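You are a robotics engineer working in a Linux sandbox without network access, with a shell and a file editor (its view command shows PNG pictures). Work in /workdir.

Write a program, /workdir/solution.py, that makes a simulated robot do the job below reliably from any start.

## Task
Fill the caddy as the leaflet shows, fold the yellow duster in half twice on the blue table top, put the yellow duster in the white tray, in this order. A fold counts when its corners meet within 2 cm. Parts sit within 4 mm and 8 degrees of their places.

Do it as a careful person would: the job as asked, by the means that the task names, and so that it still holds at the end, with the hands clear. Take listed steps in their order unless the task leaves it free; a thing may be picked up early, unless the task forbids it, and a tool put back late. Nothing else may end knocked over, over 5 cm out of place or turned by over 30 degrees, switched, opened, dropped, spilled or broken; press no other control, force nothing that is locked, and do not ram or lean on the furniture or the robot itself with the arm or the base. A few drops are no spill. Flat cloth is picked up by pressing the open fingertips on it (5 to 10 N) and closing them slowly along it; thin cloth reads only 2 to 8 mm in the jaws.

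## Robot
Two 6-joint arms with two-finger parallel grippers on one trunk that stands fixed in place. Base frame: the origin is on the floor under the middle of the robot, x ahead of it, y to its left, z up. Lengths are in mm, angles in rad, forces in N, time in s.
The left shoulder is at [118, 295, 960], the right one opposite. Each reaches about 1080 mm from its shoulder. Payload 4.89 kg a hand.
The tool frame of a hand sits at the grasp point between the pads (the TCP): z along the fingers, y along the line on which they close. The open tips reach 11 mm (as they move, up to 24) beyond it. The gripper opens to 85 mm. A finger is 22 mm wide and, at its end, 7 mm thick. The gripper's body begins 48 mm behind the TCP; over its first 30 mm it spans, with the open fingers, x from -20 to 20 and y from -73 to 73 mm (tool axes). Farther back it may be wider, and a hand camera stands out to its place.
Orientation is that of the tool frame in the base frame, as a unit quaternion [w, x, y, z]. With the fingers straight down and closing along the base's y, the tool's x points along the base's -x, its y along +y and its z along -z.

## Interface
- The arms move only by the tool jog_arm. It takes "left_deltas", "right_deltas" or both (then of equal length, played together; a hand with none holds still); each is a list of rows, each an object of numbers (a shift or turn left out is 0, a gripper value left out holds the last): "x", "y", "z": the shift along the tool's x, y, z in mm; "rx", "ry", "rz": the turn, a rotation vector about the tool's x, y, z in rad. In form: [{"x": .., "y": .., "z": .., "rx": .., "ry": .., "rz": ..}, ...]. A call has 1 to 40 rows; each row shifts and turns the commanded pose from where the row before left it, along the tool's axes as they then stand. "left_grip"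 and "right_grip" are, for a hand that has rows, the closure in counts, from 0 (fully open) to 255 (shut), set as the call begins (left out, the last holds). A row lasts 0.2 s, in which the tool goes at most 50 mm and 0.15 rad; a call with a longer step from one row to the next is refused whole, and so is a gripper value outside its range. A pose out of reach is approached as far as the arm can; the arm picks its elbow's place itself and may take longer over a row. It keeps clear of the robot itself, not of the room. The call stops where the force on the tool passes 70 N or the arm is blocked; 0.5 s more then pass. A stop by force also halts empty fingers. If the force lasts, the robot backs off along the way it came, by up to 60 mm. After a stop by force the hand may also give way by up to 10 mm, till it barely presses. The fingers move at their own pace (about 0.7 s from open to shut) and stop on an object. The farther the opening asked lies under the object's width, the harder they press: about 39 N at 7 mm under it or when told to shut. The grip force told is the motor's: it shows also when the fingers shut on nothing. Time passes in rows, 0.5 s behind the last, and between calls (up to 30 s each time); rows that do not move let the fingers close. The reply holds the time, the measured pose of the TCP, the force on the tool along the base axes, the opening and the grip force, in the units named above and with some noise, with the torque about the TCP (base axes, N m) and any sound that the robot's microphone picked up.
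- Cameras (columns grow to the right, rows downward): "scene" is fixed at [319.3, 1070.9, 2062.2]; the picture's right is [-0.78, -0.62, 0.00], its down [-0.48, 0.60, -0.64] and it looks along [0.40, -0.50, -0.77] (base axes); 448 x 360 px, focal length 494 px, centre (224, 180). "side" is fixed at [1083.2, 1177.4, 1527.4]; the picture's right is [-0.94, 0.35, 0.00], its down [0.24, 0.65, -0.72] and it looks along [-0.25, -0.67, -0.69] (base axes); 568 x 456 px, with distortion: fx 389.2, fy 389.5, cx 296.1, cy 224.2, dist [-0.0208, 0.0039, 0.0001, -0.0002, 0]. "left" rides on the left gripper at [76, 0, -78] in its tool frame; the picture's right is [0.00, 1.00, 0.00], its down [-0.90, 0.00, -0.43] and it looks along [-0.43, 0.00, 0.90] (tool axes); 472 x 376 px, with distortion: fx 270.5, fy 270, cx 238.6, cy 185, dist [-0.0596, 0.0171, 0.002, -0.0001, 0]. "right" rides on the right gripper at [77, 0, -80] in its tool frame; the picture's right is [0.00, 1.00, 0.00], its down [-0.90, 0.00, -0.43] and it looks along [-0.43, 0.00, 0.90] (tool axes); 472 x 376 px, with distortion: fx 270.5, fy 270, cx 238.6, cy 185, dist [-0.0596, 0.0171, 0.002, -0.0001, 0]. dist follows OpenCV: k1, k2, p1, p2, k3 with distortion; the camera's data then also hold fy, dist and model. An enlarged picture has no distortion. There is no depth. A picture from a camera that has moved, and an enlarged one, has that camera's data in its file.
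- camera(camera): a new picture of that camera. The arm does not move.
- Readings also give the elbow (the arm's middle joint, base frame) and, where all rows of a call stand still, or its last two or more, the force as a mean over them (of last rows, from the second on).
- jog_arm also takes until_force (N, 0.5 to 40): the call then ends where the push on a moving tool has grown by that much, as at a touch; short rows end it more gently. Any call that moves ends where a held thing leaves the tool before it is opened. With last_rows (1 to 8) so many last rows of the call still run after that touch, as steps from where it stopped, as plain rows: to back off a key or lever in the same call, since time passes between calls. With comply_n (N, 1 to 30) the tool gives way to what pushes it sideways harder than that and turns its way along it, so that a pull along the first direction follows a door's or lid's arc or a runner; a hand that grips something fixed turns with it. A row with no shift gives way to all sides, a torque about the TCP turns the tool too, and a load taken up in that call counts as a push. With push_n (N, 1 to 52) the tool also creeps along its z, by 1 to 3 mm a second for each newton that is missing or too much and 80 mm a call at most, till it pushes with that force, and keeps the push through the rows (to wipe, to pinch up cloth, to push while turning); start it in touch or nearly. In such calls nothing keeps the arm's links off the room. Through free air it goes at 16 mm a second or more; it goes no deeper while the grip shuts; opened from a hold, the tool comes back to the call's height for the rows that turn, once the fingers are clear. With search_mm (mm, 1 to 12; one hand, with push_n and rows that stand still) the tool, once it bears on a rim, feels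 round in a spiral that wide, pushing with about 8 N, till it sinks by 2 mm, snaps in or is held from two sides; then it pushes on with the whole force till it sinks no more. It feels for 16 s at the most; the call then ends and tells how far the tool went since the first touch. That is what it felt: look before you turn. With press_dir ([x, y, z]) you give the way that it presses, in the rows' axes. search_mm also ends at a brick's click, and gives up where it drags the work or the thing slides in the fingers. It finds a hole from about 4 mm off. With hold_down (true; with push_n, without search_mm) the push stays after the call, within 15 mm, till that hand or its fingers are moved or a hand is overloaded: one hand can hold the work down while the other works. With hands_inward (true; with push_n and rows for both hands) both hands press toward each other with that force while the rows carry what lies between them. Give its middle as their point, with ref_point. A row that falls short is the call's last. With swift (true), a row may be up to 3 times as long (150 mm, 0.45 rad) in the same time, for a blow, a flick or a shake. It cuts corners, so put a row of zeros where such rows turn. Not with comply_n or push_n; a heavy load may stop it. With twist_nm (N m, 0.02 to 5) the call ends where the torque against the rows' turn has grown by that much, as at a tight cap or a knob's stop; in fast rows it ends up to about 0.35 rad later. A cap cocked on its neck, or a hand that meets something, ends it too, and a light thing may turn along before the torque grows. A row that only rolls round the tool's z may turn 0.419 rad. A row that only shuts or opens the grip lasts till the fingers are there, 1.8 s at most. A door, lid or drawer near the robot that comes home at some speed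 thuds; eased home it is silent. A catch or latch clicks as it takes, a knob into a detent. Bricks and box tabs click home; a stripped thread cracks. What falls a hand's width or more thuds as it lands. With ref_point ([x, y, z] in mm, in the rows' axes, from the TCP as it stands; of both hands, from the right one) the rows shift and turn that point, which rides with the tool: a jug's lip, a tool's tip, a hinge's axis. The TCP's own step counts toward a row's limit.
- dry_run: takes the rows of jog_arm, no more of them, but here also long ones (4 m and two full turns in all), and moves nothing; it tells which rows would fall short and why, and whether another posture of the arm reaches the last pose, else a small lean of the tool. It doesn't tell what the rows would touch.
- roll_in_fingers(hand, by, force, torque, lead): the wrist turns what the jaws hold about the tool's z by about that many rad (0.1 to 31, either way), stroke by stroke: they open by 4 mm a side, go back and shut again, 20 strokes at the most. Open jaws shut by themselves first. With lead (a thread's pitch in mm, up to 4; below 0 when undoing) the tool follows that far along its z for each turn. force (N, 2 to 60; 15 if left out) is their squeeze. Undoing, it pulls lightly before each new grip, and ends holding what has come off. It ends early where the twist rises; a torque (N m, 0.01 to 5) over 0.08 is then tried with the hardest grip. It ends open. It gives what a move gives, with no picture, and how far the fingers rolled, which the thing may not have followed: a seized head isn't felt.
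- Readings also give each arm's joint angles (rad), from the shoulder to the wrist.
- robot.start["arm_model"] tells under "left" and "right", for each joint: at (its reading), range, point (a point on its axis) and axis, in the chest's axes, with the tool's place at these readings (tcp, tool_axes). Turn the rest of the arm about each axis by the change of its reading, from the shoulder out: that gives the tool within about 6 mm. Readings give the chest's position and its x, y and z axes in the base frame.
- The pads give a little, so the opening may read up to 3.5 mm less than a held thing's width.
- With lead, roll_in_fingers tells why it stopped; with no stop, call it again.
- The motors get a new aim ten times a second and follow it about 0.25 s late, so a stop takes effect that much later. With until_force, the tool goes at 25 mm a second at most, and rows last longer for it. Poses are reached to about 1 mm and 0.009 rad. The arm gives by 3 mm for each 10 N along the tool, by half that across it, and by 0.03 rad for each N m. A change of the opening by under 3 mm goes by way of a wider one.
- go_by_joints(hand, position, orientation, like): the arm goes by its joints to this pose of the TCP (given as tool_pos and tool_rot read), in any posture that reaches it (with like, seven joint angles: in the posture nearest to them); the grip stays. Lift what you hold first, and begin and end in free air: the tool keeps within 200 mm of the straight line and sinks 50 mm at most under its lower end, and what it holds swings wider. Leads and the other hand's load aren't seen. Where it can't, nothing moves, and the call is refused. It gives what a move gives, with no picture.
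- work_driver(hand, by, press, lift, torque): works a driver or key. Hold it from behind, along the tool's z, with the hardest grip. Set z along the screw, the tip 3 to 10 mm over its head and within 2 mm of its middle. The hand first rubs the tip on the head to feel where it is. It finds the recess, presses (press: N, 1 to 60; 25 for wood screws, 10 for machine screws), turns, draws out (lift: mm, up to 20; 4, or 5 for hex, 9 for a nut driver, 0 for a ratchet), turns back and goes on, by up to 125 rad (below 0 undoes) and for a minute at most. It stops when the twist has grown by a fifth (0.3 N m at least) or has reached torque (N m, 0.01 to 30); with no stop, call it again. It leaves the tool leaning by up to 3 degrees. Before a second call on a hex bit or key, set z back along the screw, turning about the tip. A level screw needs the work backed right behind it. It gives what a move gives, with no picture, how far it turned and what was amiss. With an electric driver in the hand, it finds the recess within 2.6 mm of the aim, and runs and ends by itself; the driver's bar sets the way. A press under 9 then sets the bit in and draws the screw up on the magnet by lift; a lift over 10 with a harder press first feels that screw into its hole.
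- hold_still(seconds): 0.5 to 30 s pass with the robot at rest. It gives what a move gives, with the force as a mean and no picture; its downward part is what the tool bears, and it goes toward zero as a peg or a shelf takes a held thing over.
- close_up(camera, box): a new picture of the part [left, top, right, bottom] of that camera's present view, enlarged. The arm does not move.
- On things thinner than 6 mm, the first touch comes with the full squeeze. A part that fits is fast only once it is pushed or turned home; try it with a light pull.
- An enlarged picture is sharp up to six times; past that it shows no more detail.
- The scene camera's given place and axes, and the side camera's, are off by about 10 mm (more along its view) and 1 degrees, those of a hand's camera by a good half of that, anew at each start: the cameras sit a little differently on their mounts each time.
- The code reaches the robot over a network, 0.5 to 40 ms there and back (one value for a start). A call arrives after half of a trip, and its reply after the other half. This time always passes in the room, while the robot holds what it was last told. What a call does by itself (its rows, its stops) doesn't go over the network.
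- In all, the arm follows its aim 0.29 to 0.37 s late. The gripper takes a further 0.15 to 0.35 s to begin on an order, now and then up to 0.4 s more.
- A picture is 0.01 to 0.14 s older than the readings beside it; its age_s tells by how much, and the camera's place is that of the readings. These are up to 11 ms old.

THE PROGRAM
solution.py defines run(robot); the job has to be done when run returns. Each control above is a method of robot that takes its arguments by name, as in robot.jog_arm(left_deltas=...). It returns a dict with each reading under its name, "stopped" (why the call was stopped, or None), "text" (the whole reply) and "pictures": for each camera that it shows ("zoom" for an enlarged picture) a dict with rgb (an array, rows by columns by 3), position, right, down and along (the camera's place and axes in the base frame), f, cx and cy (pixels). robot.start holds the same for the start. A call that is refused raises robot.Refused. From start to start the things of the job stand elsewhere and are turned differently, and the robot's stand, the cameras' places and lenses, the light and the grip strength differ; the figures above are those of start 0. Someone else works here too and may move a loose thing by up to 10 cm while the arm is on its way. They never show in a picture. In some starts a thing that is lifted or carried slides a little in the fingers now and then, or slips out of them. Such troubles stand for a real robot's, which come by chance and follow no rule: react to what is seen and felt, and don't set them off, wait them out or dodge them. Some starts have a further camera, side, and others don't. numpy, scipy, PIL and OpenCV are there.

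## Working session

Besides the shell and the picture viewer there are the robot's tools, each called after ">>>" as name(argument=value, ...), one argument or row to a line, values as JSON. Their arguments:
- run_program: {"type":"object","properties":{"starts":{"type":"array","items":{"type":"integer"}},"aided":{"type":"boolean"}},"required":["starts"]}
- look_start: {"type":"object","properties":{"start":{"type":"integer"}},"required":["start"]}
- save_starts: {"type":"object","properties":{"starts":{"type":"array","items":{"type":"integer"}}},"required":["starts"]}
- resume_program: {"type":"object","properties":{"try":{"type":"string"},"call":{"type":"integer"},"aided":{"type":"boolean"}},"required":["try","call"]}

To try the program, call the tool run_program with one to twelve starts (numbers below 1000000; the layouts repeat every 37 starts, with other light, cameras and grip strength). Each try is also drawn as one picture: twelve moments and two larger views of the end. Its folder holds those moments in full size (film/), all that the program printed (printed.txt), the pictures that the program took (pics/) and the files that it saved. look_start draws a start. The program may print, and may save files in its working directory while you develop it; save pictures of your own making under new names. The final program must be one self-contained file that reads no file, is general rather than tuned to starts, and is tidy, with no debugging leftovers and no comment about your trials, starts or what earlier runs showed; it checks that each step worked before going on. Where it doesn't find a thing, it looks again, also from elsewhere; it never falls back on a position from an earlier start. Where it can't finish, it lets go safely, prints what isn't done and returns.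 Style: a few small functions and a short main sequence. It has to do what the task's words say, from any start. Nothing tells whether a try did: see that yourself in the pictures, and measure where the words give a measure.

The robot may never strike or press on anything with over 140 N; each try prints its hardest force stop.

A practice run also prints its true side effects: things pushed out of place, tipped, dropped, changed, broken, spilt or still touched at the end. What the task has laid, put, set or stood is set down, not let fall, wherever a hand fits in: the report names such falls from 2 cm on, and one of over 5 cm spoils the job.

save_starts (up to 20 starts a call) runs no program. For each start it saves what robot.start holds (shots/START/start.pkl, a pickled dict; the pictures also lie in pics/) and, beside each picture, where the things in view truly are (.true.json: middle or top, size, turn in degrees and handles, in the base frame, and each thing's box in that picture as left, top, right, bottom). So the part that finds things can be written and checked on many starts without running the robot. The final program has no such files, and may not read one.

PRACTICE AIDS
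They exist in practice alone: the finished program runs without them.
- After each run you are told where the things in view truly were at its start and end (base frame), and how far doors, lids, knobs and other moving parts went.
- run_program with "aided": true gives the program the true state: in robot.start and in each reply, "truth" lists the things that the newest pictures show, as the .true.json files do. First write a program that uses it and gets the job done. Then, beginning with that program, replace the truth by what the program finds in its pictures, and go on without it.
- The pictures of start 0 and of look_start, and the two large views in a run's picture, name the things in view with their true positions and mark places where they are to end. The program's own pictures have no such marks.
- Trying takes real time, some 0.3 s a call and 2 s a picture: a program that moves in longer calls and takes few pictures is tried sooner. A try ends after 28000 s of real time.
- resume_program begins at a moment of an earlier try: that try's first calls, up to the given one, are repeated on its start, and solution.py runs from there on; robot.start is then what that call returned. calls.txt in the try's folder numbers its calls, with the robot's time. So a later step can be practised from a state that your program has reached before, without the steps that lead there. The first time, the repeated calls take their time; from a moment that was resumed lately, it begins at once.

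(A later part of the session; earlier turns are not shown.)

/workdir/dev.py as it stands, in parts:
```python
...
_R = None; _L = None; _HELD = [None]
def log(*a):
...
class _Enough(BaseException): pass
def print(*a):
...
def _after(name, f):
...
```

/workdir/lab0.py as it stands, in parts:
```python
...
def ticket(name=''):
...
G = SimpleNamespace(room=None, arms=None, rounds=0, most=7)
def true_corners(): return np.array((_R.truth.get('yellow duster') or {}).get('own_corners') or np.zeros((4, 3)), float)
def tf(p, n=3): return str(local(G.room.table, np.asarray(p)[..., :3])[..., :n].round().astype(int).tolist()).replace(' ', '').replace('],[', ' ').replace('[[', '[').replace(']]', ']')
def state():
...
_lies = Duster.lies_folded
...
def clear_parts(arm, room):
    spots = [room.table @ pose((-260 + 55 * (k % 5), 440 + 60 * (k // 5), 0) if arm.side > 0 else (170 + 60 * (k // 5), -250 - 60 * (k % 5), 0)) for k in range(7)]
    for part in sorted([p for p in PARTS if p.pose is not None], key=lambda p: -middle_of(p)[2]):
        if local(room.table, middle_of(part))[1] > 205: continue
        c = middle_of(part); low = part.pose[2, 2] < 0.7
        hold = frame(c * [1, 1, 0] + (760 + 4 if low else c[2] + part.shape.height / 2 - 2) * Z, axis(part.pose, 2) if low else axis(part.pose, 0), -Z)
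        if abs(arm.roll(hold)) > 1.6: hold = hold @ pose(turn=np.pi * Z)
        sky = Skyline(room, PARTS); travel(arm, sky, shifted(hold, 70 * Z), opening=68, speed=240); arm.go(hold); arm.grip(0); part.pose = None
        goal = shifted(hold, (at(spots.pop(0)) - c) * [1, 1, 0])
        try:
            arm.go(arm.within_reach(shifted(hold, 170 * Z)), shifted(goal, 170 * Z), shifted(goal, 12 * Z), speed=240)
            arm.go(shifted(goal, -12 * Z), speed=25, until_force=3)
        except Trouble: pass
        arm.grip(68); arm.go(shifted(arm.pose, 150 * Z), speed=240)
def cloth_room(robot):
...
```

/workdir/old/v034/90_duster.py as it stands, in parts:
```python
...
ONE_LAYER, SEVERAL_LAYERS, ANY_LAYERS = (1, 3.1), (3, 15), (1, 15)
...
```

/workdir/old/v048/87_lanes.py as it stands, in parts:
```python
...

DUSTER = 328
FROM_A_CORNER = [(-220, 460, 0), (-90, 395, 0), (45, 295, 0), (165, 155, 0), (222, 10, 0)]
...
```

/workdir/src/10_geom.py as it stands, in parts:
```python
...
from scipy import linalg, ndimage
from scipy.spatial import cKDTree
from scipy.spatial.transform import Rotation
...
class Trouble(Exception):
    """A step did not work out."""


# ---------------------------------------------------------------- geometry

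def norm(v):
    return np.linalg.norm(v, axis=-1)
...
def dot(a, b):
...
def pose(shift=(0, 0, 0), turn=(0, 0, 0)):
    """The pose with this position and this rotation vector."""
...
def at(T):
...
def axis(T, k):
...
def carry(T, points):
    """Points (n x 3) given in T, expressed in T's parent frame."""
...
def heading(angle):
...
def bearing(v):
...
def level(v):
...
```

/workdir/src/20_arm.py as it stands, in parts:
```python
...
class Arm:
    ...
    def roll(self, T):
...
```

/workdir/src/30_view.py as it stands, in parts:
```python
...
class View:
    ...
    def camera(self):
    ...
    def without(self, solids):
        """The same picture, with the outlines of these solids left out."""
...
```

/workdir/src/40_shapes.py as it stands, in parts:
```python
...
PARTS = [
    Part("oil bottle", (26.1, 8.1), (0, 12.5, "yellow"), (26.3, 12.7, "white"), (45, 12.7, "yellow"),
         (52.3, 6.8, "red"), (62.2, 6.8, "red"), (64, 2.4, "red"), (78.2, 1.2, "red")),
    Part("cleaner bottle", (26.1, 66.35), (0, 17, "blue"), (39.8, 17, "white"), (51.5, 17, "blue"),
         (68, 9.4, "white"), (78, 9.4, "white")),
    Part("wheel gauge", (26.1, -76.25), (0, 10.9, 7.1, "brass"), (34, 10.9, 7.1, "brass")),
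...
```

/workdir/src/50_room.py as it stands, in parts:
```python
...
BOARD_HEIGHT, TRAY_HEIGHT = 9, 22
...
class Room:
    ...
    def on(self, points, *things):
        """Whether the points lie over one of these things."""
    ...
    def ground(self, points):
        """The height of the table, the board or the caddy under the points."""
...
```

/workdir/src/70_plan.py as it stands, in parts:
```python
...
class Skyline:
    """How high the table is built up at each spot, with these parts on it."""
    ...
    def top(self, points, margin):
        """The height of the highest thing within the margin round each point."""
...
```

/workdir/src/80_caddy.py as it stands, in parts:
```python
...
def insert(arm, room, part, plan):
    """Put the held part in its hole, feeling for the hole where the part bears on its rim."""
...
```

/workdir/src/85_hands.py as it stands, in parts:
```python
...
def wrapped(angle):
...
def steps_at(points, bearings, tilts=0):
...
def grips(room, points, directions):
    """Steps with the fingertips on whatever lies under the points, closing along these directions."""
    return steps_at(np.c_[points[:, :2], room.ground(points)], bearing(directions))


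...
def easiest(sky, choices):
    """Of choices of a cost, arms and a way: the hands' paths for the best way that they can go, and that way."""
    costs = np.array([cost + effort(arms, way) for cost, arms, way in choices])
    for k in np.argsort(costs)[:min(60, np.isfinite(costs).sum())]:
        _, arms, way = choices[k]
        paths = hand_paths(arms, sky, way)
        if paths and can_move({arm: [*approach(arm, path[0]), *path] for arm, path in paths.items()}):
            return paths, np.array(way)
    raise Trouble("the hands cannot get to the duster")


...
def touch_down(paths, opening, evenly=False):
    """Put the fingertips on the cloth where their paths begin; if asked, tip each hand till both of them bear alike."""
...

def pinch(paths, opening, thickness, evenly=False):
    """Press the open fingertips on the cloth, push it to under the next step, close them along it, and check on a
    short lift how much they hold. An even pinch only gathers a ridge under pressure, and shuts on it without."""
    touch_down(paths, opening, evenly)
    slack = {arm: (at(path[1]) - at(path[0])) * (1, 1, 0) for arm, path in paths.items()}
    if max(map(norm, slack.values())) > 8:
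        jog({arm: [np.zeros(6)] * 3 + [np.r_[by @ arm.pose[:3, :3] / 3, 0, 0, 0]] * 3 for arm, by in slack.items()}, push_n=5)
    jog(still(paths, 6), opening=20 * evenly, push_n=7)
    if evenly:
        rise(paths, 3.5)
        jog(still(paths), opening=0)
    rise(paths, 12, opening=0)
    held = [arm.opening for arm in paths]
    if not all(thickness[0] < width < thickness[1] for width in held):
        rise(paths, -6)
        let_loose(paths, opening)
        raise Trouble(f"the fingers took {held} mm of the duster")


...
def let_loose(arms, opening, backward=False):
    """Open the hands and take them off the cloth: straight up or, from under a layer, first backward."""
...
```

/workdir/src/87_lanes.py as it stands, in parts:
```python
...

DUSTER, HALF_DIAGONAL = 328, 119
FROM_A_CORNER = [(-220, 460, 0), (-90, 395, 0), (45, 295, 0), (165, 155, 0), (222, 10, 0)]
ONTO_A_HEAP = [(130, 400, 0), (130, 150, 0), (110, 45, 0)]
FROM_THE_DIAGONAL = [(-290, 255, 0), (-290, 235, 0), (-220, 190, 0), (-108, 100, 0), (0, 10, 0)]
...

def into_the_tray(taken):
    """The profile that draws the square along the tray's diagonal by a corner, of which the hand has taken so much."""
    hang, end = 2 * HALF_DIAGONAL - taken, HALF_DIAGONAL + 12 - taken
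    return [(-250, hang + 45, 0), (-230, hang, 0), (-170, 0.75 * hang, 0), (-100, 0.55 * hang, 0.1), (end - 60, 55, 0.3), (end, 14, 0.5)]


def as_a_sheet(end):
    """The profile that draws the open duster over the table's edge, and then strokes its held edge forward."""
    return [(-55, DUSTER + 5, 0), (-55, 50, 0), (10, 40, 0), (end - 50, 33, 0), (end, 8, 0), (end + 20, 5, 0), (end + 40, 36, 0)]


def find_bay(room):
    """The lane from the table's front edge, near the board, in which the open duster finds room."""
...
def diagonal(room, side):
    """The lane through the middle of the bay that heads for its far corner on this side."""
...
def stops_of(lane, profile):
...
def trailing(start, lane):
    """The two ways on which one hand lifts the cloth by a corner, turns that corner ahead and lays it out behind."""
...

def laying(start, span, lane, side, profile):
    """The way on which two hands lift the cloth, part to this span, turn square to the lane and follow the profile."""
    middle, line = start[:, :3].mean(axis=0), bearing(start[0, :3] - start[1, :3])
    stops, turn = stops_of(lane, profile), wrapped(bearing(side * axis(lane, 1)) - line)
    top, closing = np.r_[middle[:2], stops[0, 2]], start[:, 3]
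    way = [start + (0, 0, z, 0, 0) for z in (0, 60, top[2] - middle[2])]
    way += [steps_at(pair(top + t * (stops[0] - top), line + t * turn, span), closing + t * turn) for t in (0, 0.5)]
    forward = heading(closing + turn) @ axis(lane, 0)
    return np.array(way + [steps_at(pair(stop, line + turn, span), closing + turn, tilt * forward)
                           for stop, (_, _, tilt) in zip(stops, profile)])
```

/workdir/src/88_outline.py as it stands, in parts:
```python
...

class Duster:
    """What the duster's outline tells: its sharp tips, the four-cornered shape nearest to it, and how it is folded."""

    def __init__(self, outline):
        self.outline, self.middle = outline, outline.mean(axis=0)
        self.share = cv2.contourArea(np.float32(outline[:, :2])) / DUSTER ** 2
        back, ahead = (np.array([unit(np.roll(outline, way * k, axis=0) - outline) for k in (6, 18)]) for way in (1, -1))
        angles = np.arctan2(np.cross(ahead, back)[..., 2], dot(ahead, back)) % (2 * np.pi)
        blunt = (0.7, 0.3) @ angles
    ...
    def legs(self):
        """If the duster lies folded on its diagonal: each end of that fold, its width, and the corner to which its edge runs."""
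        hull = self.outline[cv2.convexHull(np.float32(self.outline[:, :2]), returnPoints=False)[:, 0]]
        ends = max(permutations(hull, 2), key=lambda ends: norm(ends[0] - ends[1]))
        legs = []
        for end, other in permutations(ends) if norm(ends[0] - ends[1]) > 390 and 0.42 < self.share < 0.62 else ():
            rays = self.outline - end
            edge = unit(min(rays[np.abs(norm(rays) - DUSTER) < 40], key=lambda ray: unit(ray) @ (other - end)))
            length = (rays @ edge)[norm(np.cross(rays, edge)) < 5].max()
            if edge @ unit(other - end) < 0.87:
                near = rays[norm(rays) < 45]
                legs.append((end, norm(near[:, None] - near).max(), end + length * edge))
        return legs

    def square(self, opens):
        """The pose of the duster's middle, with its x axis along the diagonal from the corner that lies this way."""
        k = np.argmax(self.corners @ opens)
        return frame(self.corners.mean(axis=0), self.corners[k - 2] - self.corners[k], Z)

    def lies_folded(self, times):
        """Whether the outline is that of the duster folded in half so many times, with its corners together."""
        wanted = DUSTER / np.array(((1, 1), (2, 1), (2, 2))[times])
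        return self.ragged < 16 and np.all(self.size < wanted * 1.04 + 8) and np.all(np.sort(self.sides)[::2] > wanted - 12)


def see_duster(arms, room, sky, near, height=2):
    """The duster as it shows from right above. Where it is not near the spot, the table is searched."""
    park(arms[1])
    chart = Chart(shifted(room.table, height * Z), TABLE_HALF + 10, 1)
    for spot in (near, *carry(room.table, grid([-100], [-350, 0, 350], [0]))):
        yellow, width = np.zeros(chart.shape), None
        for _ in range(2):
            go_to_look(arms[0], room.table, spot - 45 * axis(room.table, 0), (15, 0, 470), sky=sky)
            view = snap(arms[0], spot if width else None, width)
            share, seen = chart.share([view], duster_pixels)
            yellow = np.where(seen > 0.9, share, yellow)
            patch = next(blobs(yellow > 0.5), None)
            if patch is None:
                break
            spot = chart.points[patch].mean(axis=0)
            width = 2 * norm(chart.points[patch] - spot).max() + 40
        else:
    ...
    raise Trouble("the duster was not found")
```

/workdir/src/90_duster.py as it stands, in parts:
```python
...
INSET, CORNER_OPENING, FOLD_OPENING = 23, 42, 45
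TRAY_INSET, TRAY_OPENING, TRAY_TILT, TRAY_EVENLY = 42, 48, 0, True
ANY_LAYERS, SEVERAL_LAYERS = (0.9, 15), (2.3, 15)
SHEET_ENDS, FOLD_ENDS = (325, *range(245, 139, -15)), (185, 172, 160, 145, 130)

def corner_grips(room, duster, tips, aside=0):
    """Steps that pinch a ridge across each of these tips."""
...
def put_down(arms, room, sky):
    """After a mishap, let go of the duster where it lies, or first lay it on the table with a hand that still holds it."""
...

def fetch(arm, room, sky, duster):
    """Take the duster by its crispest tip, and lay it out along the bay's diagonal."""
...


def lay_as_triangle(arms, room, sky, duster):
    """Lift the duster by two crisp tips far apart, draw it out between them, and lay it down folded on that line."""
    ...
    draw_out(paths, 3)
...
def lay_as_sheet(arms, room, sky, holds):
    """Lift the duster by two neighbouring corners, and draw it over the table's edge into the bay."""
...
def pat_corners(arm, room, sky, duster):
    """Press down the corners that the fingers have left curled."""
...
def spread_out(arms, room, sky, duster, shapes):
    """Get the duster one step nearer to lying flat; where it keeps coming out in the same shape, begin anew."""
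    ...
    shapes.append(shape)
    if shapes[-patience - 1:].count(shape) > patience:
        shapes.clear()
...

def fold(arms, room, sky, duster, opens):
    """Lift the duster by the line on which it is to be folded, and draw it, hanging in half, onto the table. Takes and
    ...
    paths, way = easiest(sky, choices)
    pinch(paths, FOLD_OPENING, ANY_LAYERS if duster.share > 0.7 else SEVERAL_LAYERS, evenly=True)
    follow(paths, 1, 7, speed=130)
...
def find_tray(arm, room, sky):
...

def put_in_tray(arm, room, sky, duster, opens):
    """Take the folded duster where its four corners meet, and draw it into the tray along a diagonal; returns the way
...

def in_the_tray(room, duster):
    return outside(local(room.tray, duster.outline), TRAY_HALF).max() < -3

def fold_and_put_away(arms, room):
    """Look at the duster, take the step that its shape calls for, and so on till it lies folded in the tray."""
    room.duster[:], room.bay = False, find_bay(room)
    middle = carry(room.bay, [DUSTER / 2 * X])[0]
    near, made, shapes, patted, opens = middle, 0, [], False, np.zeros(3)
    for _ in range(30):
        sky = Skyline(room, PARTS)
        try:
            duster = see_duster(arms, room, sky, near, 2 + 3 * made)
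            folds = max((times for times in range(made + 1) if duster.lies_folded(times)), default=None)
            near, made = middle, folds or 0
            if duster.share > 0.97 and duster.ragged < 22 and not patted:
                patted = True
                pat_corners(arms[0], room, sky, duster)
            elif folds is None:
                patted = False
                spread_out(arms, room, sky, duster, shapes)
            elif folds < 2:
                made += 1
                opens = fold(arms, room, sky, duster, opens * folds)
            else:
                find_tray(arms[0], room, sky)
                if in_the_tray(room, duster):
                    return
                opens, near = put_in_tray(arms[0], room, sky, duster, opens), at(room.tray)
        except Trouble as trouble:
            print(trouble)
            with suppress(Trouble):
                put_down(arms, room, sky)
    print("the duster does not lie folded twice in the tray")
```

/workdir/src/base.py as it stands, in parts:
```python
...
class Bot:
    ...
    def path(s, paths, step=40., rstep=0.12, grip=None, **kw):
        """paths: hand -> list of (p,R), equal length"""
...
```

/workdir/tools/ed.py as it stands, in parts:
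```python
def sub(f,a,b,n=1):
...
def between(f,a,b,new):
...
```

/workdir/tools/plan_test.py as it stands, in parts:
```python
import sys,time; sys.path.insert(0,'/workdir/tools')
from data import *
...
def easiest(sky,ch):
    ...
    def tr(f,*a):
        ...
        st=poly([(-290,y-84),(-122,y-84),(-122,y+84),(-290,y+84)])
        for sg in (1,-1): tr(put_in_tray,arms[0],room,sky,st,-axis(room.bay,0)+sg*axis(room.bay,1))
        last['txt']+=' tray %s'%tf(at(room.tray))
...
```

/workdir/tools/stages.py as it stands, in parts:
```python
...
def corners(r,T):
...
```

View /workdir/view/a.png

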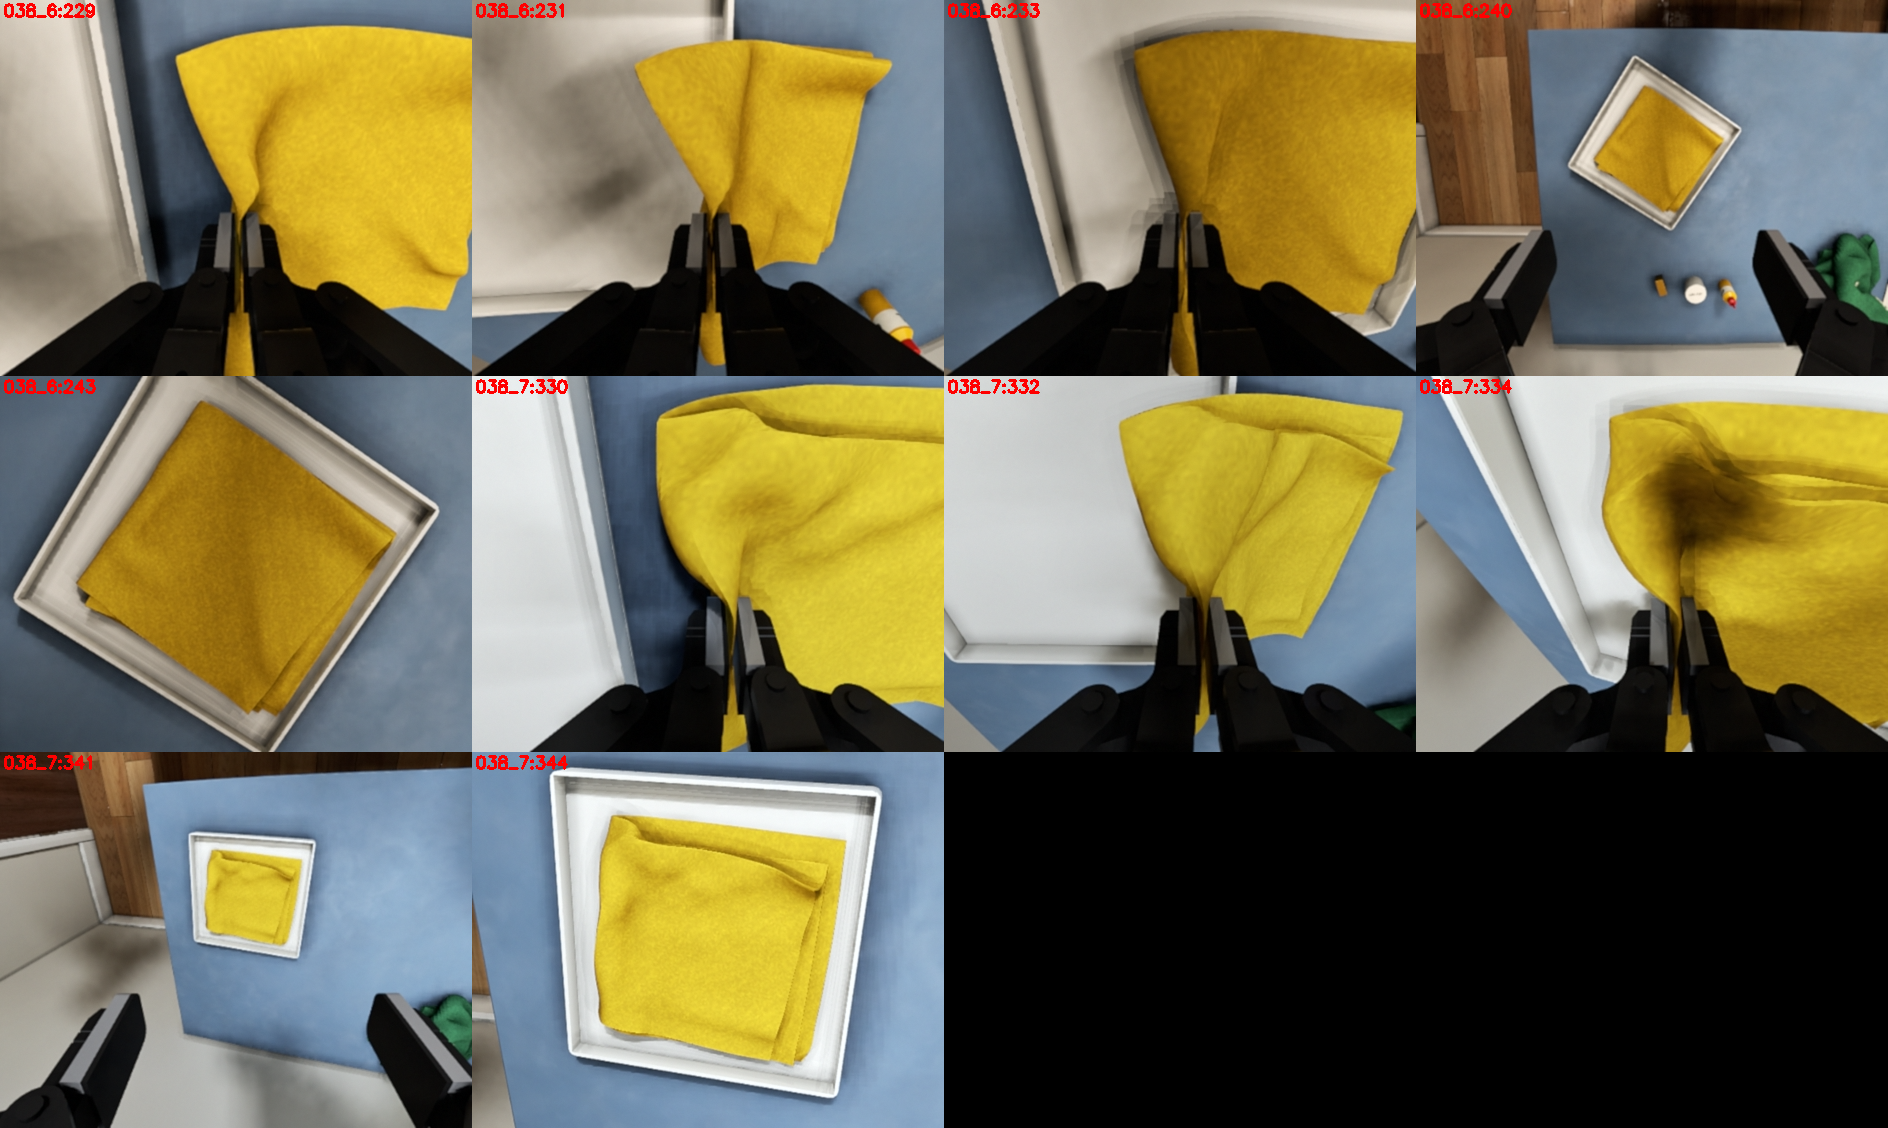

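```bash
cd /workdir; python3 tools/calls.py 049_4 199 211 | cut -c1-200; python3 tools/calls.py 049_28 308 320 | cut -c1-200; python3 tools/calls.py 049_12 193 203 | cut -c1-200; python3 tools/pics.py 4 1 049_4:196 049_4:221 049_28:305 049_28:330 049_12:190 049_12:213 049_18:213 049_18:237
```

```text
199 402.7 {'right': 2, 'left': 2}  l tip[-251.6  -36.3   33.6] w45.0 g0 F[-0.6 -0.1 -0.1] r tip[-133.1  -36.1   33.7] w45.3 g0 F[ 0.3  1.2 -0.1] 
200 404.8 {'right': 8, 'until_force': 4}  r tip[-133.7  -36.6    6.2] w45.3 g0 F[-0.6 -0.4  1.4] stopped in row 8 (right h
201 407.1 {'left': 9, 'until_force': 4}  l tip[-251.6  -36.     5.4] w45.0 g0 F[-0.3  0.5  1.4] stopped in row 9 (left ha
202 408.5 {'right': 4, 'left': 4, 'push_n': 8}  l tip[-250.4  -35.9    4.9] w45.2 g0 F[-1.2  1.1  6.3] r tip[-133.7  -36.7    5.9] w45.7 g1 F[0.4 0.2 7.9] 
203 409.9 {'right': 4, 'left': 4, 'push_n': 8}  l tip[-250.3  -36.5    4.7] w45.4 g1 F[-1.2  1.4  7.8] r tip[-133.8  -36.5    5.9] w45.7 g1 F[ 0.7 -1.6  6.9] 
204 411.3 {'right': 4, 'left': 4, 'push_n': 8}  l tip[-250.5  -36.1    4.8] w45.2 g1 F[-0.6  0.9  7.4] r tip[-133.8  -36.4    5.9] w45.7 g0 F[ 0.4 -0.9  7. ] 
205 414.5 {'right': 6, 'left': 6, 'right_grip': 195, 'left_grip': 195, 'push_n': 7}  l tip[-250.3  -36.7    5.4] w19.2 g1 F[-0.2 -1.1  6.6] r tip[-134.1  -36.6    6. ] w17.6 g1 F[0.1 1.  7.7] 
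206 415.6 {'right': 2, 'left': 2}  l tip[-250.4  -35.9    5.6] w18.6 g0 F[ 0.6 -0.5  2.4] r tip[-135.   -37.     6.7] w17.6 g0 F[0.6 0.9 0.1] 
207 421.2 {'right': 1, 'left': 1, 'right_grip': 255, 'left_grip': 255}  l tip[-250.6  -35.4    5.6] w3.6 g6 F[-0.1  0.6  3.5] r tip[-135.3  -37.     6.8] w3.2 g24 F[0.5 0.2 1.4] 
208 422.4 {'right': 3, 'left': 3, 'right_grip': 255, 'left_grip': 255}  l tip[-250.2  -35.6   15.9] w3.1 g4 F[ 0.7 -0.5 -0.6] r tip[-135.4  -37.    18.4] w3.2 g24 F[-0.9  0.1 -0.3] 
209 428.9 {'right': 29, 'left': 29}  l tip[-364.8   25.4   52.5] w3.1 g4 F[-0.8 -1.1 -0.4] r tip[-364.3  -92.4   55.2] w3.2 g24 F[ 0.7  1.3 -0.1] 
210 433.1 {'right': 18, 'left': 18}  l tip[-124.7   27.2   13. ] w3.1 g4 F[-2.1 -2.3 -0.1] r tip[-123.3  -92.2   13.8] w3.2 g23 F[2.1 2.  0.6] 
308 629.1 {'right': 2, 'left': 2}  l tip[-253.7  -32.3   33.2] w45.7 g0 F[-0.2 -0.8  0.4] r tip[-135.1  -33.    34.8] w45.1 g0 F[0.3 0.3 0.1] 
309 631.3 {'right': 9, 'until_force': 4}  r tip[-135.3  -33.7    6. ] w45.1 g0 F[ 0.  -0.6  2.2] stopped in row 9 (right h
310 633.6 {'left': 9, 'until_force': 4}  l tip[-253.7  -32.1    5.8] w45.7 g1 F[-0.6  0.4  1. ] stopped in row 9 (left ha
311 635.0 {'right': 4, 'left': 4, 'push_n': 8}  l tip[-253.6  -32.2    5.3] w45.7 g1 F[0.  1.  7.1] r tip[-135.7  -33.5    6. ] w45.7 g1 F[ 1.  -1.8  7.7] 
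312 636.5 {'right': 4, 'left': 4, 'push_n': 8}  l tip[-253.   -32.1    5.3] w45.7 g1 F[-0.5  1.3  7.9] r tip[-135.8  -33.6    5.9] w45.7 g1 F[ 1.8 -1.   7.5] 
313 638.0 {'right': 4, 'left': 4, 'push_n': 8}  l tip[-253.   -32.1    5.3] w45.7 g1 F[-0.3  1.9  7.7] r tip[-135.6  -33.8    5.9] w45.7 g1 F[0.9 1.2 7.7] 
314 641.0 {'right': 6, 'left': 6, 'right_grip': 195, 'left_grip': 195, 'push_n': 7}  l tip[-252.6  -32.7    5.4] w18.9 g1 F[ 0.7 -1.3  6.9] r tip[-136.1  -34.2    6.1] w16.2 g1 F[-2.8  0.3  8.3] 
315 642.1 {'right': 2, 'left': 2}  l tip[-252.4  -32.8    5.6] w18.9 g1 F[-0.5  0.2  2.3] r tip[-136.9  -33.6    6.3] w16.1 g0 F[0.1 0.5 0.7] 
316 647.8 {'right': 1, 'left': 1, 'right_grip': 255, 'left_grip': 255}  l tip[-252.1  -32.7    5.8] w3.0 g14 F[-1.3  0.5  3.9] r tip[-137.   -33.9    6.4] w2.9 g39 F[-0.3  0.7 -0.1] 
317 649.0 {'right': 3, 'left': 3, 'right_grip': 255, 'left_grip': 255}  l tip[-253.1  -32.4   16.2] w3.0 g14 F[ 0.5 -0.1  0.6] r tip[-136.5  -33.5   18.3] w2.9 g39 F[-0.6  0.8 -0.1] 
318 655.3 {'right': 28, 'left': 28}  l tip[-365.5   26.5   52.3] w2.6 g12 F[-3.9 -1.6  0.4] r tip[-365.9  -93.5   54.7] w2.9 g39 F[ 2.9  3.2 -1.1] 
319 659.6 {'right': 18, 'left': 18}  l tip[-126.8   29.9   11.9] w2.5 g10 F[-2.2 -3.4  0.2] r tip[-125.4  -91.9   12.9] w2.9 g39 F[2.3 2.3 0.2] 
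193 391.2 {'right': 2, 'left': 2}  l tip[-251.2  -26.5   32.1] w45.7 g0 F[-0.1 -0.4  0.2] r tip[-133.   -26.7   34.4] w45.1 g0 F[0.3 0.7 0.1] 
194 393.6 {'right': 9, 'until_force': 4}  r tip[-131.9  -26.7    6. ] w45.1 g0 F[ 0.4 -0.4  1.9] stopped in row 9 (right h
195 395.6 {'left': 8, 'until_force': 4}  l tip[-250.6  -25.6    6. ] w45.7 g0 F[0.2 0.3 2.1] stopped in row 8 (left ha
196 397.1 {'right': 4, 'left': 4, 'push_n': 8}  l tip[-249.4  -25.5    5.3] w46.2 g1 F[-0.3  2.2  8.1] r tip[-132.4  -26.6    5.7] w45.8 g0 F[ 0.2 -2.1  8.2] 
197 400.4 {'right': 6, 'left': 6, 'right_grip': 195, 'left_grip': 195, 'push_n': 7}  l tip[-249.   -25.5    5.5] w18.0 g2 F[ 0.6 -2.2  7.3] r tip[-132.7  -26.6    5.9] w17.4 g1 F[0.  0.  8.5] 
198 401.5 {'right': 2, 'left': 2}  l tip[-249.3  -25.4    5.6] w17.6 g1 F[-0.4 -0.3  4.1] r tip[-134.   -26.8    6.9] w17.2 g0 F[0.5 0.7 0. ] 
199 403.3 {'right': 1, 'left': 1, 'right_grip': 255, 'left_grip': 255}  l tip[-249.1  -25.2    5.3] w4.4 g22 F[-0.5  0.2  1.7] r tip[-133.3  -26.5    7. ] w3.5 g21 F[0.  0.6 1.4] 
200 404.6 {'right': 3, 'left': 3, 'right_grip': 255, 'left_grip': 255}  l tip[-249.3  -25.8   16.3] w4.4 g23 F[-0.5  1.  -0.1] r tip[-133.1  -27.9   18.9] w2.9 g20 F[-0.8  0.1  0.3] 
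201 410.9 {'right': 28, 'left': 28}  l tip[-365.6   34.8   51.2] w4.4 g23 F[-1.7 -2.7 -0.1] r tip[-365.3  -83.3   54.4] w2.9 g21 F[1.7 2.4 0.8] 
202 415.4 {'right': 18, 'left': 18}  l tip[-123.9   33.    14.5] w3.7 g23 F[-1.9 -1.6  1.3] r tip[-124.5  -85.4   13.9] w2.9 g21 F[1.4 1.9 0.2] 
```

View /workdir/view/a.png

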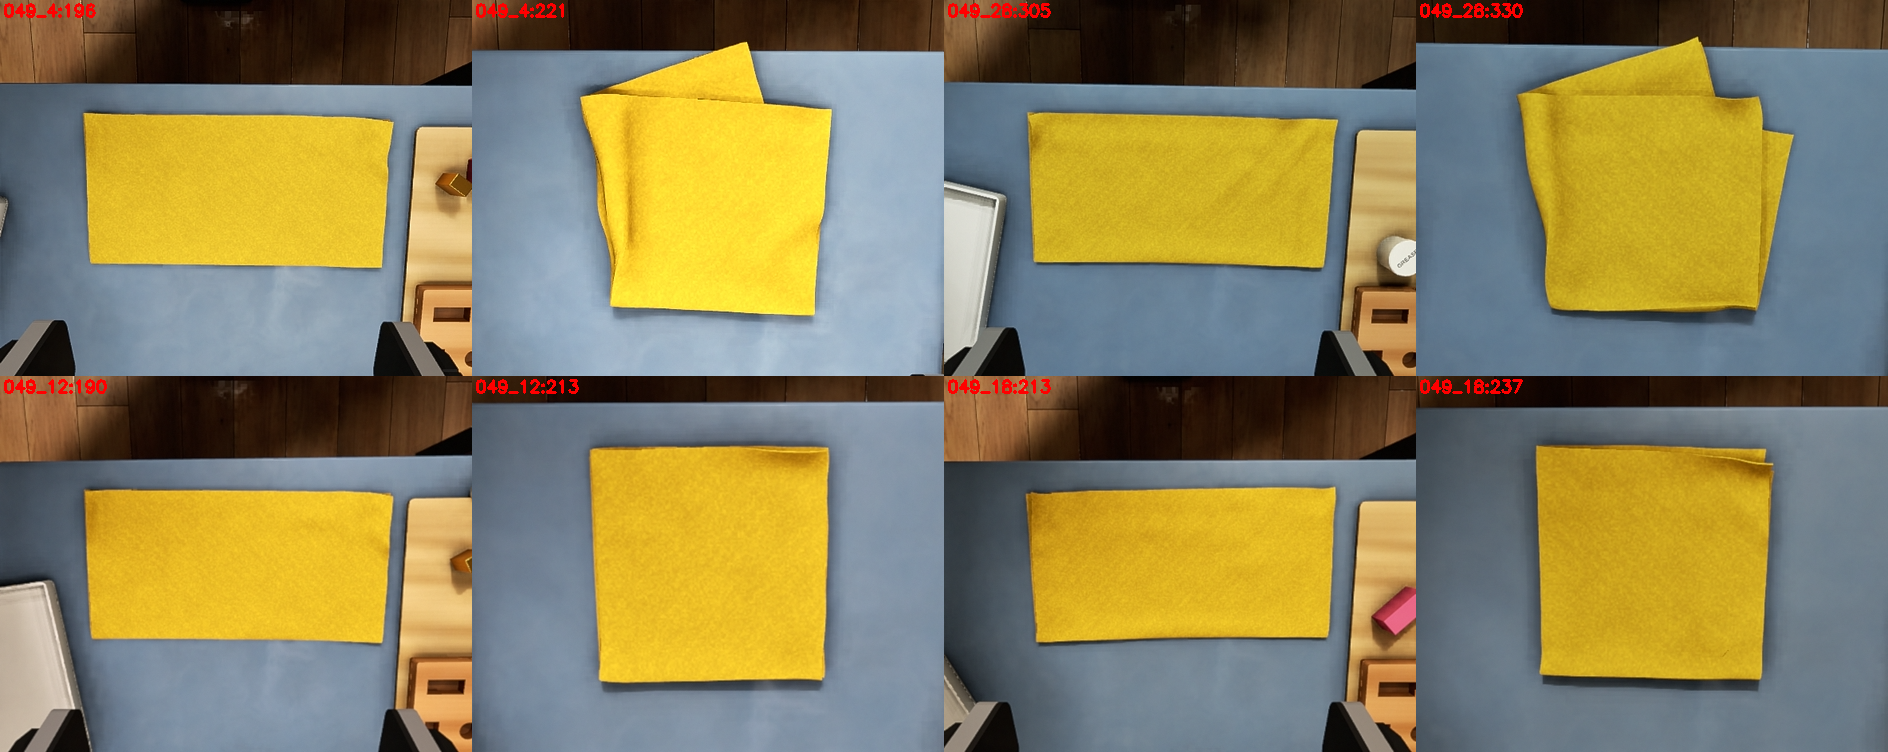

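```bash
cd /workdir
cat > /tmp/e.py <<'EOF'
import sys; sys.path.insert(0,'/workdir/tools')
from ed import *
sub('src/10_geom.py','''    """A step did not work out."""
''','''    """A step did not work out."""


class OutOfReach(Trouble):
    """No way was found to take a step, and nothing has moved."""
''')
f='src/85_hands.py'
sub(f,'raise Trouble("the hands cannot get','raise OutOfReach("the hands cannot get')
sub(f,"room.ground(points)], bearing","room.ground(points) * room.on(points, \"table\")], bearing")
between(f,'def pinch(','    touch_down(paths, opening, evenly)','''def pinch(paths, opening, thickness, evenly=False, gently=False):
    """Press the open fingertips on the cloth, push it to under the next step, close them along it, and check on a
    short lift how much they hold. A gentle pinch only gathers a ridge under pressure, and shuts on it without."""
''')
sub(f,"opening=20 * evenly, push_n=7)\n    if evenly:","opening=20 * gently, push_n=7)\n    if gently:")
f='src/87_lanes.py'
sub(f,"DUSTER, HALF_DIAGONAL = 328, 119","DUSTER = 328")
between(f,"def into_the_tray","def as_a_sheet","")
sub(f,"ONTO_A_HEAP =","OVER_THE_RIM = [(-95, 72, -0.4), (-35, 62, -0.75), (22, 46, -0.75), (44, 26, -0.25), (56, 12, 0.1)]\nONTO_A_HEAP =")
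sub(f,"def laying(",'''def towing(start, lane):
    """The way on which one hand tows the flat square by its front edge, like a trailer, round to the tray and over its rim."""
    first, last = start[0, :3] - 85 * heading(start[0, 3]), carry(lane, [(-200, 0, 0)])[0]
    bend = 0.4 * norm(last - first)
    curve = BPoly(np.array([first, first + bend * heading(start[0, 3]), last - bend * axis(lane, 0), last])[:, None], [0, 1])
    t = np.linspace(0, 1, 9)
    ahead = level(curve(t, 1))
    bearings = start[0, 3] + np.unwrap(wrapped(bearing(ahead) - start[0, 3]))
    round_the_bend = steps_at(curve(t) + 75 * ahead + np.outer(np.minimum(30 + 55 * t, 72), Z), bearings, -0.3 * t)
    over_the_rim = steps_at(stops_of(lane, OVER_THE_RIM), bearings[-1], np.array(OVER_THE_RIM)[:, 2])
    return np.r_[start, start + (0, 0, 25, 0, 0), round_the_bend[1:], over_the_rim][:, None]


def laying(''')
sub('src/10_geom.py',"from scipy.spatial import cKDTree","from scipy.interpolate import BPoly\nfrom scipy.spatial import cKDTree")
f='src/88_outline.py'
sub(f,"> 390 and 0.42 < self.share","> 370 and 0.36 < self.share")
between(f,"    def square(","    def lies_folded",'''    def corner(self, way):
        """The corner that lies this way from the middle, and the direction in which it points."""
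        k = np.argmax(self.corners @ way)
        return self.corners[k], level(self.corners[k] - self.corners[k - 2])

    def side(self, way):
        """The middle of the side that lies this way from the middle, and the direction in which it faces."""
        middles = (self.corners + np.roll(self.corners, 1, axis=0)) / 2
        k = np.argmax(middles @ way)
        return middles[k], level(middles[k] - middles[k - 2])

''')
between(f,"        wanted = DUSTER /","\n\n\ndef see_duster",'''        least, most = np.array(FOLDED_SIZES[times])
        return self.ragged < 13 and np.all(self.size < most) and np.all(np.sort(self.sides)[::2] > least)''')
sub(f,"class Duster:","FOLDED_SIZES = ((320, 320), (345, 345)), ((155, 322), (173, 344)), ((155, 155), (175, 175))\n\n\nclass Duster:")
f='src/90_duster.py'
between(f,"TRAY_INSET, TRAY_OPENING","SHEET_ENDS,","FOLD_GENTLY = True\nANY_LAYERS, ONE_LAYER, SEVERAL_LAYERS = (0.9, 15), (0.9, 6.5), (2.3, 9)\n")
between(f,"def fetch(","def lay_as_triangle",'''def fetch(arm, room, sky, holds, opening):
    """Take the duster by one of these holds, and lay it out along the bay's diagonal."""
    lane = diagonal(room, arm.side)
    paths, _ = easiest(sky, [(cost + k, [arm], way) for cost, start in holds for k, way in enumerate(trailing(start, lane))])
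    pinch(paths, opening, ANY_LAYERS)
    follow(paths, 1, 3, speed=170)
    follow(paths, 3, speed=130)
    let_loose([arm], CORNER_OPENING)


def unfold(arm, room, sky, duster, opens):
    """Open a fold that is not good enough: a narrow pinch takes only its top corner."""
    tip, out = duster.corner(opens)
    fetch(arm, room, sky, [(inset, grips(room, tip[None] - inset * out, out)) for inset in (32, 50)], 26)


''')
between(f,"    if shapes[-patience - 1:]","def fold(",'''    with suppress(OutOfReach):
        if shapes[-patience - 1:].count(shape) <= patience:
            if shape == "heap":
                return lay_as_triangle(arms, room, sky, duster)
            return lay_as_sheet(arms, room, sky, (leg_holds if shape == "triangle" else edge_holds)(room, duster))
    shapes.clear()
    holds = [(5 * bluntness, corner_grips(room, duster, [k])) for k, bluntness in enumerate(duster.bluntness)]
    fetch(arms[0], room, sky, [*holds, (50, grips(room, duster.middle[None], axis(room.bay, 1)))], CORNER_OPENING)


''')
sub(f,"ANY_LAYERS if duster.share > 0.7 else SEVERAL_LAYERS, evenly=True)","ONE_LAYER if duster.share > 0.7 else SEVERAL_LAYERS, evenly=True, gently=FOLD_GENTLY or duster.share > 0.7)")
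between(f,"def put_in_tray","def in_the_tray",'''def put_in_tray(arm, room, sky, duster, crease):
    """Tow the square into the tray by its last crease, which lies this way; returns the angle by which it has turned."""
    middle, out = duster.side(crease)
    start, choices = grips(room, middle[None] - 19 * out, out) + (0, 0, 0, 0, 0.12), []
    for lane in room.tray @ pose((4 - TRAY_HEIGHT) * Z, np.outer(np.arange(4) * np.pi / 2, Z)):
        way = towing(start, lane)
        swept = way[2:-len(OVER_THE_RIM), 0, :3]
        blocked = np.mean(~room.on(swept, "table") | (sky.top(swept, 40) > sky.base + 12))
        choices.append((np.abs(np.diff(way[:, 0, 3])).sum() + norm(np.diff(swept, axis=0)).sum() / 100 + 20 * blocked, [arm], way))
    paths, way = easiest(sky, choices)
    pinch(paths, 48, SEVERAL_LAYERS, evenly=True)
    follow(paths, 1, -4, speed=90)
    follow(paths, -4, -2, speed=90)
    follow(paths, -2, speed=90)
    let_loose(paths, 22, backward=True)
    return way[-1, 0, 3] - way[0, 0, 3]


''')
between(f,"def fold_and_put_away",None,'''def fold_and_put_away(arms, room):
    """Look at the duster, take the step that its shape calls for, and so on till it lies folded in the tray."""
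    room.duster[:], room.bay = False, find_bay(room)
    middle, crease = carry(room.bay, [DUSTER / 2 * X])[0], None
    near, made, shapes, patted, opens = middle, 0, [], False, np.zeros(3)
    for _ in range(30):
        sky = Skyline(room, PARTS)
        try:
            duster = see_duster(arms, room, sky, near, 2 + 3 * made)
            folds = max((times for times in range(made + 1) if duster.lies_folded(times)), default=None)
            spoilt, near, made = made > 0 and folds is None and duster.share < 0.6, middle, folds or 0
            if spoilt:
                unfold(arms[0], room, sky, duster, opens)
            elif duster.share > 0.97 and duster.ragged < 22 and not patted:
                patted = True
                pat_corners(arms[0], room, sky, duster)
            elif folds is None:
                patted = False
                spread_out(arms, room, sky, duster, shapes)
            elif folds < 2:
                made += 1
                opens, crease = fold(arms, room, sky, duster, opens * folds), axis(room.bay, 0)
                shapes.clear()
            else:
                find_tray(arms[0], room, sky)
                if in_the_tray(room, duster):
                    return
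                turn = pose(turn=put_in_tray(arms[0], room, sky, duster, crease) * Z)
                (opens, crease), near = carry(turn, [opens, crease]), at(room.tray)
        except Trouble as trouble:
            print(trouble)
            with suppress(Trouble):
                put_down(arms, room, sky)
    print("the duster does not lie folded twice in the tray")
''')
sub('tools/plan_test.py',"for sg in (1,-1): tr(put_in_tray,arms[0],room,sky,st,-axis(room.bay,0)+sg*axis(room.bay,1))","tr(put_in_tray,arms[0],room,sky,st,axis(room.bay,0)); P=last['p'][arms[0]]; w=last['w'][:,0]; last['txt']+=' tilts %s turn %d path %s'%(np.degrees(np.arcsin(-dot(axis(P,2),heading(w[:,3])))).astype(int)[[0,5,-5,-4,-3,-2,-1]],np.degrees(w[-1,3]-w[0,3]),tf(w[3:10:3]))")
EOF
python3 /tmp/e.py
cat > exp.py <<'EOF'

_MOST = 4
def where(tag, paths):
    arm = next(iter(paths)); _R.camera(camera=arm.name)
    C = true_corners(); f = level(np.cross(axis(arm.pose, 0), Z)); f = f * np.sign(f @ (tip(arm) - C.mean(axis=0)))
    log('  ' + tag, state(), 'tips', tf([tip(a) for a in paths]), *['w%.1f' % a.opening for a in paths], 'long', (C.mean(axis=0) @ f - C @ f).round().astype(int))
_follow = follow
def follow(paths, first, last=None, **k):
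    caller = sys._getframe(1).f_code.co_name
    if caller == 'put_in_tray' and first == 1: where('pinched', paths)
    r = _follow(paths, first, last, **k)
    if caller == 'put_in_tray': where({-4: 'at rim', -2: 'over', None: 'laid'}[last], paths)
    return r
Duster.lies_folded = lambda d, t: _lies(d, t) if t == 0 else (0.42 < d.share < 0.6 and d.size[0] < 185, d.share < 0.34 and d.size[1] < 190)[t - 1]
_after('see_duster', lambda d, *a: (setattr(G, 'duster', d), _R.t > (520 if d.share > 0.3 or d.ragged > 22 else 640) and (_ for _ in ()).throw(_Enough())))
def _run(robot):
    global FOLD_GENTLY
    arms, room = cloth_room(robot)
    k = ticket(arms[0].name); G.most = 17
    FOLD_GENTLY = k % 2 == 1; tilt = -0.45 if k % 3 == 2 else -0.75
    OVER_THE_RIM[1:3] = [(x, z, tilt) for x, z, _ in OVER_THE_RIM[1:3]]
    log('variant', k, 'gently', FOLD_GENTLY, 'tilt', tilt)
    fold_and_put_away(arms, room)
    sky = Skyline(room, PARTS); near = carry(room.bay, [DUSTER / 2 * X])[0]
    if _R.t < 560:
        unfold(arms[0], room, sky, G.duster, true_corners().mean(axis=0) - G.duster.middle)
        for _ in range(3): spread_out(arms, room, sky, see_duster(arms, room, sky, near), [])
EOF
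sed -i 's/arm.grip(68); arm.go(shifted(arm.pose, 150 \* Z), speed=240)/arm.go(shifted(arm.pose, 3 * Z)); arm.grip(arm.opening + 12); arm.go(shifted(arm.pose, 150 * Z), speed=240)/' lab0.py
./mk.sh src/[0-9]*.py dev.py lab0.py exp.py; (OFFLINE=1 python3 tools/plan_test.py C 15 7 10 34 20 22 3 14 19 21 23 24 25 26 > /tmp/a.txt 2>&1 &  OFFLINE=1 python3 tools/plan_test.py C 17 6 28 4 18 12 1 2 5 8 9 11 16 27 30 > /tmp/b.txt 2>&1; wait); cat /tmp/a.txt /tmp/b.txt
```

```text
15 l y-32 0s  | l -141,-32>-55,-403 [42] tilts [  6  -8 -22 -42 -42 -14  -7] turn -80 path -109,-70 -84,-145 -87,-225 tray [-65,-348]
7 l y-32 0s  | l -141,-32>-114,-457 [42] tilts [  6  -8 -22 -42 -42 -21 -13] turn -94 path -103,-83 -81,-179 -101,-276 tray [-110,-401]
10 l y-32 0s  | l -141,-32>-44,-462 [42] tilts [  6  -8 -22 -42 -42 -22 -14] turn -83 path -99,-82 -69,-178 -66,-282 tray [-51,-406]
34 l y-32 0s  | l -141,-32>-69,-492 [49] tilts [  6  -8 -22 -42 -42 -34 -40] turn -82 path -110,-98 -104,-204 -94,-313 tray [-77,-437]
20 l y-24 0s  | l -141,-24>-27,-358 [42] tilts [  6  -8 -22 -42 -42 -22 -22] turn -29 path -223,-124 -285,-217 -185,-270 tray [-76,-331]
22 l y-32 0s  | l -141,-32>-71,-428 [46] tilts [  6  -8 -22 -42 -41 -34 -23] turn -87 path -102,-72 -68,-155 -81,-247 tray [-74,-372]
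3 l y-24 0s  | l -141,-24>-90,-384 [43] tilts [  6  -8 -29 -42 -42 -13  -7] turn -116 path -59,-40 59,-109 -10,-222 tray [-65,-334]
14 l y-32 0s  | l -141,-32>-144,-460 [42] tilts [  6  -8 -22 -42 -42 -22 -14] turn -93 path -118,-94 -119,-188 -134,-279 tray [-141,-404]
19 l y-32 0s  | l -141,-32>-114,-475 [42] tilts [  6  -8 -22 -42 -42 -21 -20] turn -92 path -105,-89 -89,-191 -104,-294 tray [-111,-419]
21 l y-32 0s  | l -141,-32>-13,-448 [45] tilts [  6  -8 -22 -42 -42 -37 -45] turn -36 path -197,-140 -255,-257 -159,-342 tray [-58,-415]
23 l y-28 0s  | l -141,-28>-130,-403 [43] tilts [  6  -8 -22 -42 -42 -22   0] turn -112 path -78,-55 0,-135 -62,-235 tray [-109,-351]
24 l y-32 0s  | l -141,-32>-153,-418 [43] tilts [  6  -8 -22 -42 -42 -14   5] turn -115 path -80,-66 -10,-156 -76,-254 tray [-129,-367]
25 l y-32 0s  | l -141,-32>-65,-432 [43] tilts [  6  -8 -22 -42 -42 -28 -20] turn -97 path -81,-60 -11,-143 -43,-252 tray [-58,-376]
26 l y-28 0s  | l -141,-28>-104,-395 [42] tilts [  6  -8 -22 -42 -42 -14 -14] turn -61 path -203,-118 -249,-175 -192,-237 tray [-131,-346]
17 r y-32 0s  | r -141,-32>-141,-430 [42] tilts [  6  -8 -22 -42 -42 -14   5] turn -83 path -141,-101 -164,-177 -159,-250 tray [-146,-374]
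6 r y-32 0s  | r -141,-32>-139,-431 [42] tilts [  6  -8 -22 -42 -42 -14   5] turn -123 path -61,-69 39,-170 -40,-279 tray [-108,-384]
28 r y-32 0s  | r -141,-32>-117,-416 [42] tilts [  6  -8 -22 -42 -42 -14   5] turn -103 path -89,-62 -30,-143 -76,-240 tray [-104,-361]
4 r y-32 0s  | r -141,-32>-131,-485 [42] tilts [  6  -8 -22 -42 -42 -14   5] turn -108 path -80,-83 -28,-196 -75,-313 tray [-114,-432]
18 r y-32 0s  | r -141,-32>-25,-467 [42] tilts [  6  -8 -22 -42 -42 -14   5] turn -62 path -141,-117 -161,-215 -110,-307 tray [-51,-417]
12 r y-28 0s  | r -141,-28>-49,-386 [42] tilts [  6  -8 -22 -42 -42 -14   5] turn -82 path -103,-54 -63,-122 -75,-206 tray [-57,-330]
1 r y-32 0s  | r -141,-32>-143,-460 [42] tilts [  6  -8 -22 -42 -42 -14   5] turn -85 path -139,-107 -164,-193 -159,-279 tray [-148,-404]
2 r y-32 0s  | r -141,-32>-120,-470 [42] tilts [  6  -8 -22 -42 -42 -14   5] turn -83 path -132,-106 -151,-198 -143,-290 tray [-127,-414]
5 r y-32 0s  | r -141,-32>-194,-435 [42] tilts [  6  -8 -22 -42 -42 -14   5] turn -154 path -31,-103 99,-268 -30,-359 tray [-143,-412]
8 r y-32 0s  | r -141,-32>-83,-462 [42] tilts [  6  -8 -22 -42 -42 -14   5] turn -113 path -55,-67 50,-170 -9,-297 tray [-60,-411]
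9 r y-32 0s  | r -141,-32>-86,-443 [42] tilts [  6  -8 -22 -42 -42 -14   5] turn -98 path -86,-68 -28,-157 -60,-264 tray [-78,-387]
11 r y-32 0s  | r -141,-32>-127,-416 [42] tilts [  6  -8 -22 -42 -42 -14   5] turn -114 path -71,-61 16,-146 -50,-252 tray [-103,-365]
16 r y-32 0s  | r -141,-32>-121,-483 [42] tilts [  6  -8 -22 -42 -42 -14   5] turn -77 path -147,-117 -180,-209 -159,-306 tray [-133,-429]
27 r y-32 0s  | r -141,-32>-65,-430 [42] tilts [  6  -8 -22 -42 -42 -14   5] turn -103 path -69,-56 23,-138 -21,-254 tray [-52,-375]
30 r y-32 0s  | r -141,-32>-132,-470 [42] tilts [  6  -8 -22 -42 -42 -14   5] turn -89 path -122,-99 -130,-195 -135,-289 tray [-133,-414]
```

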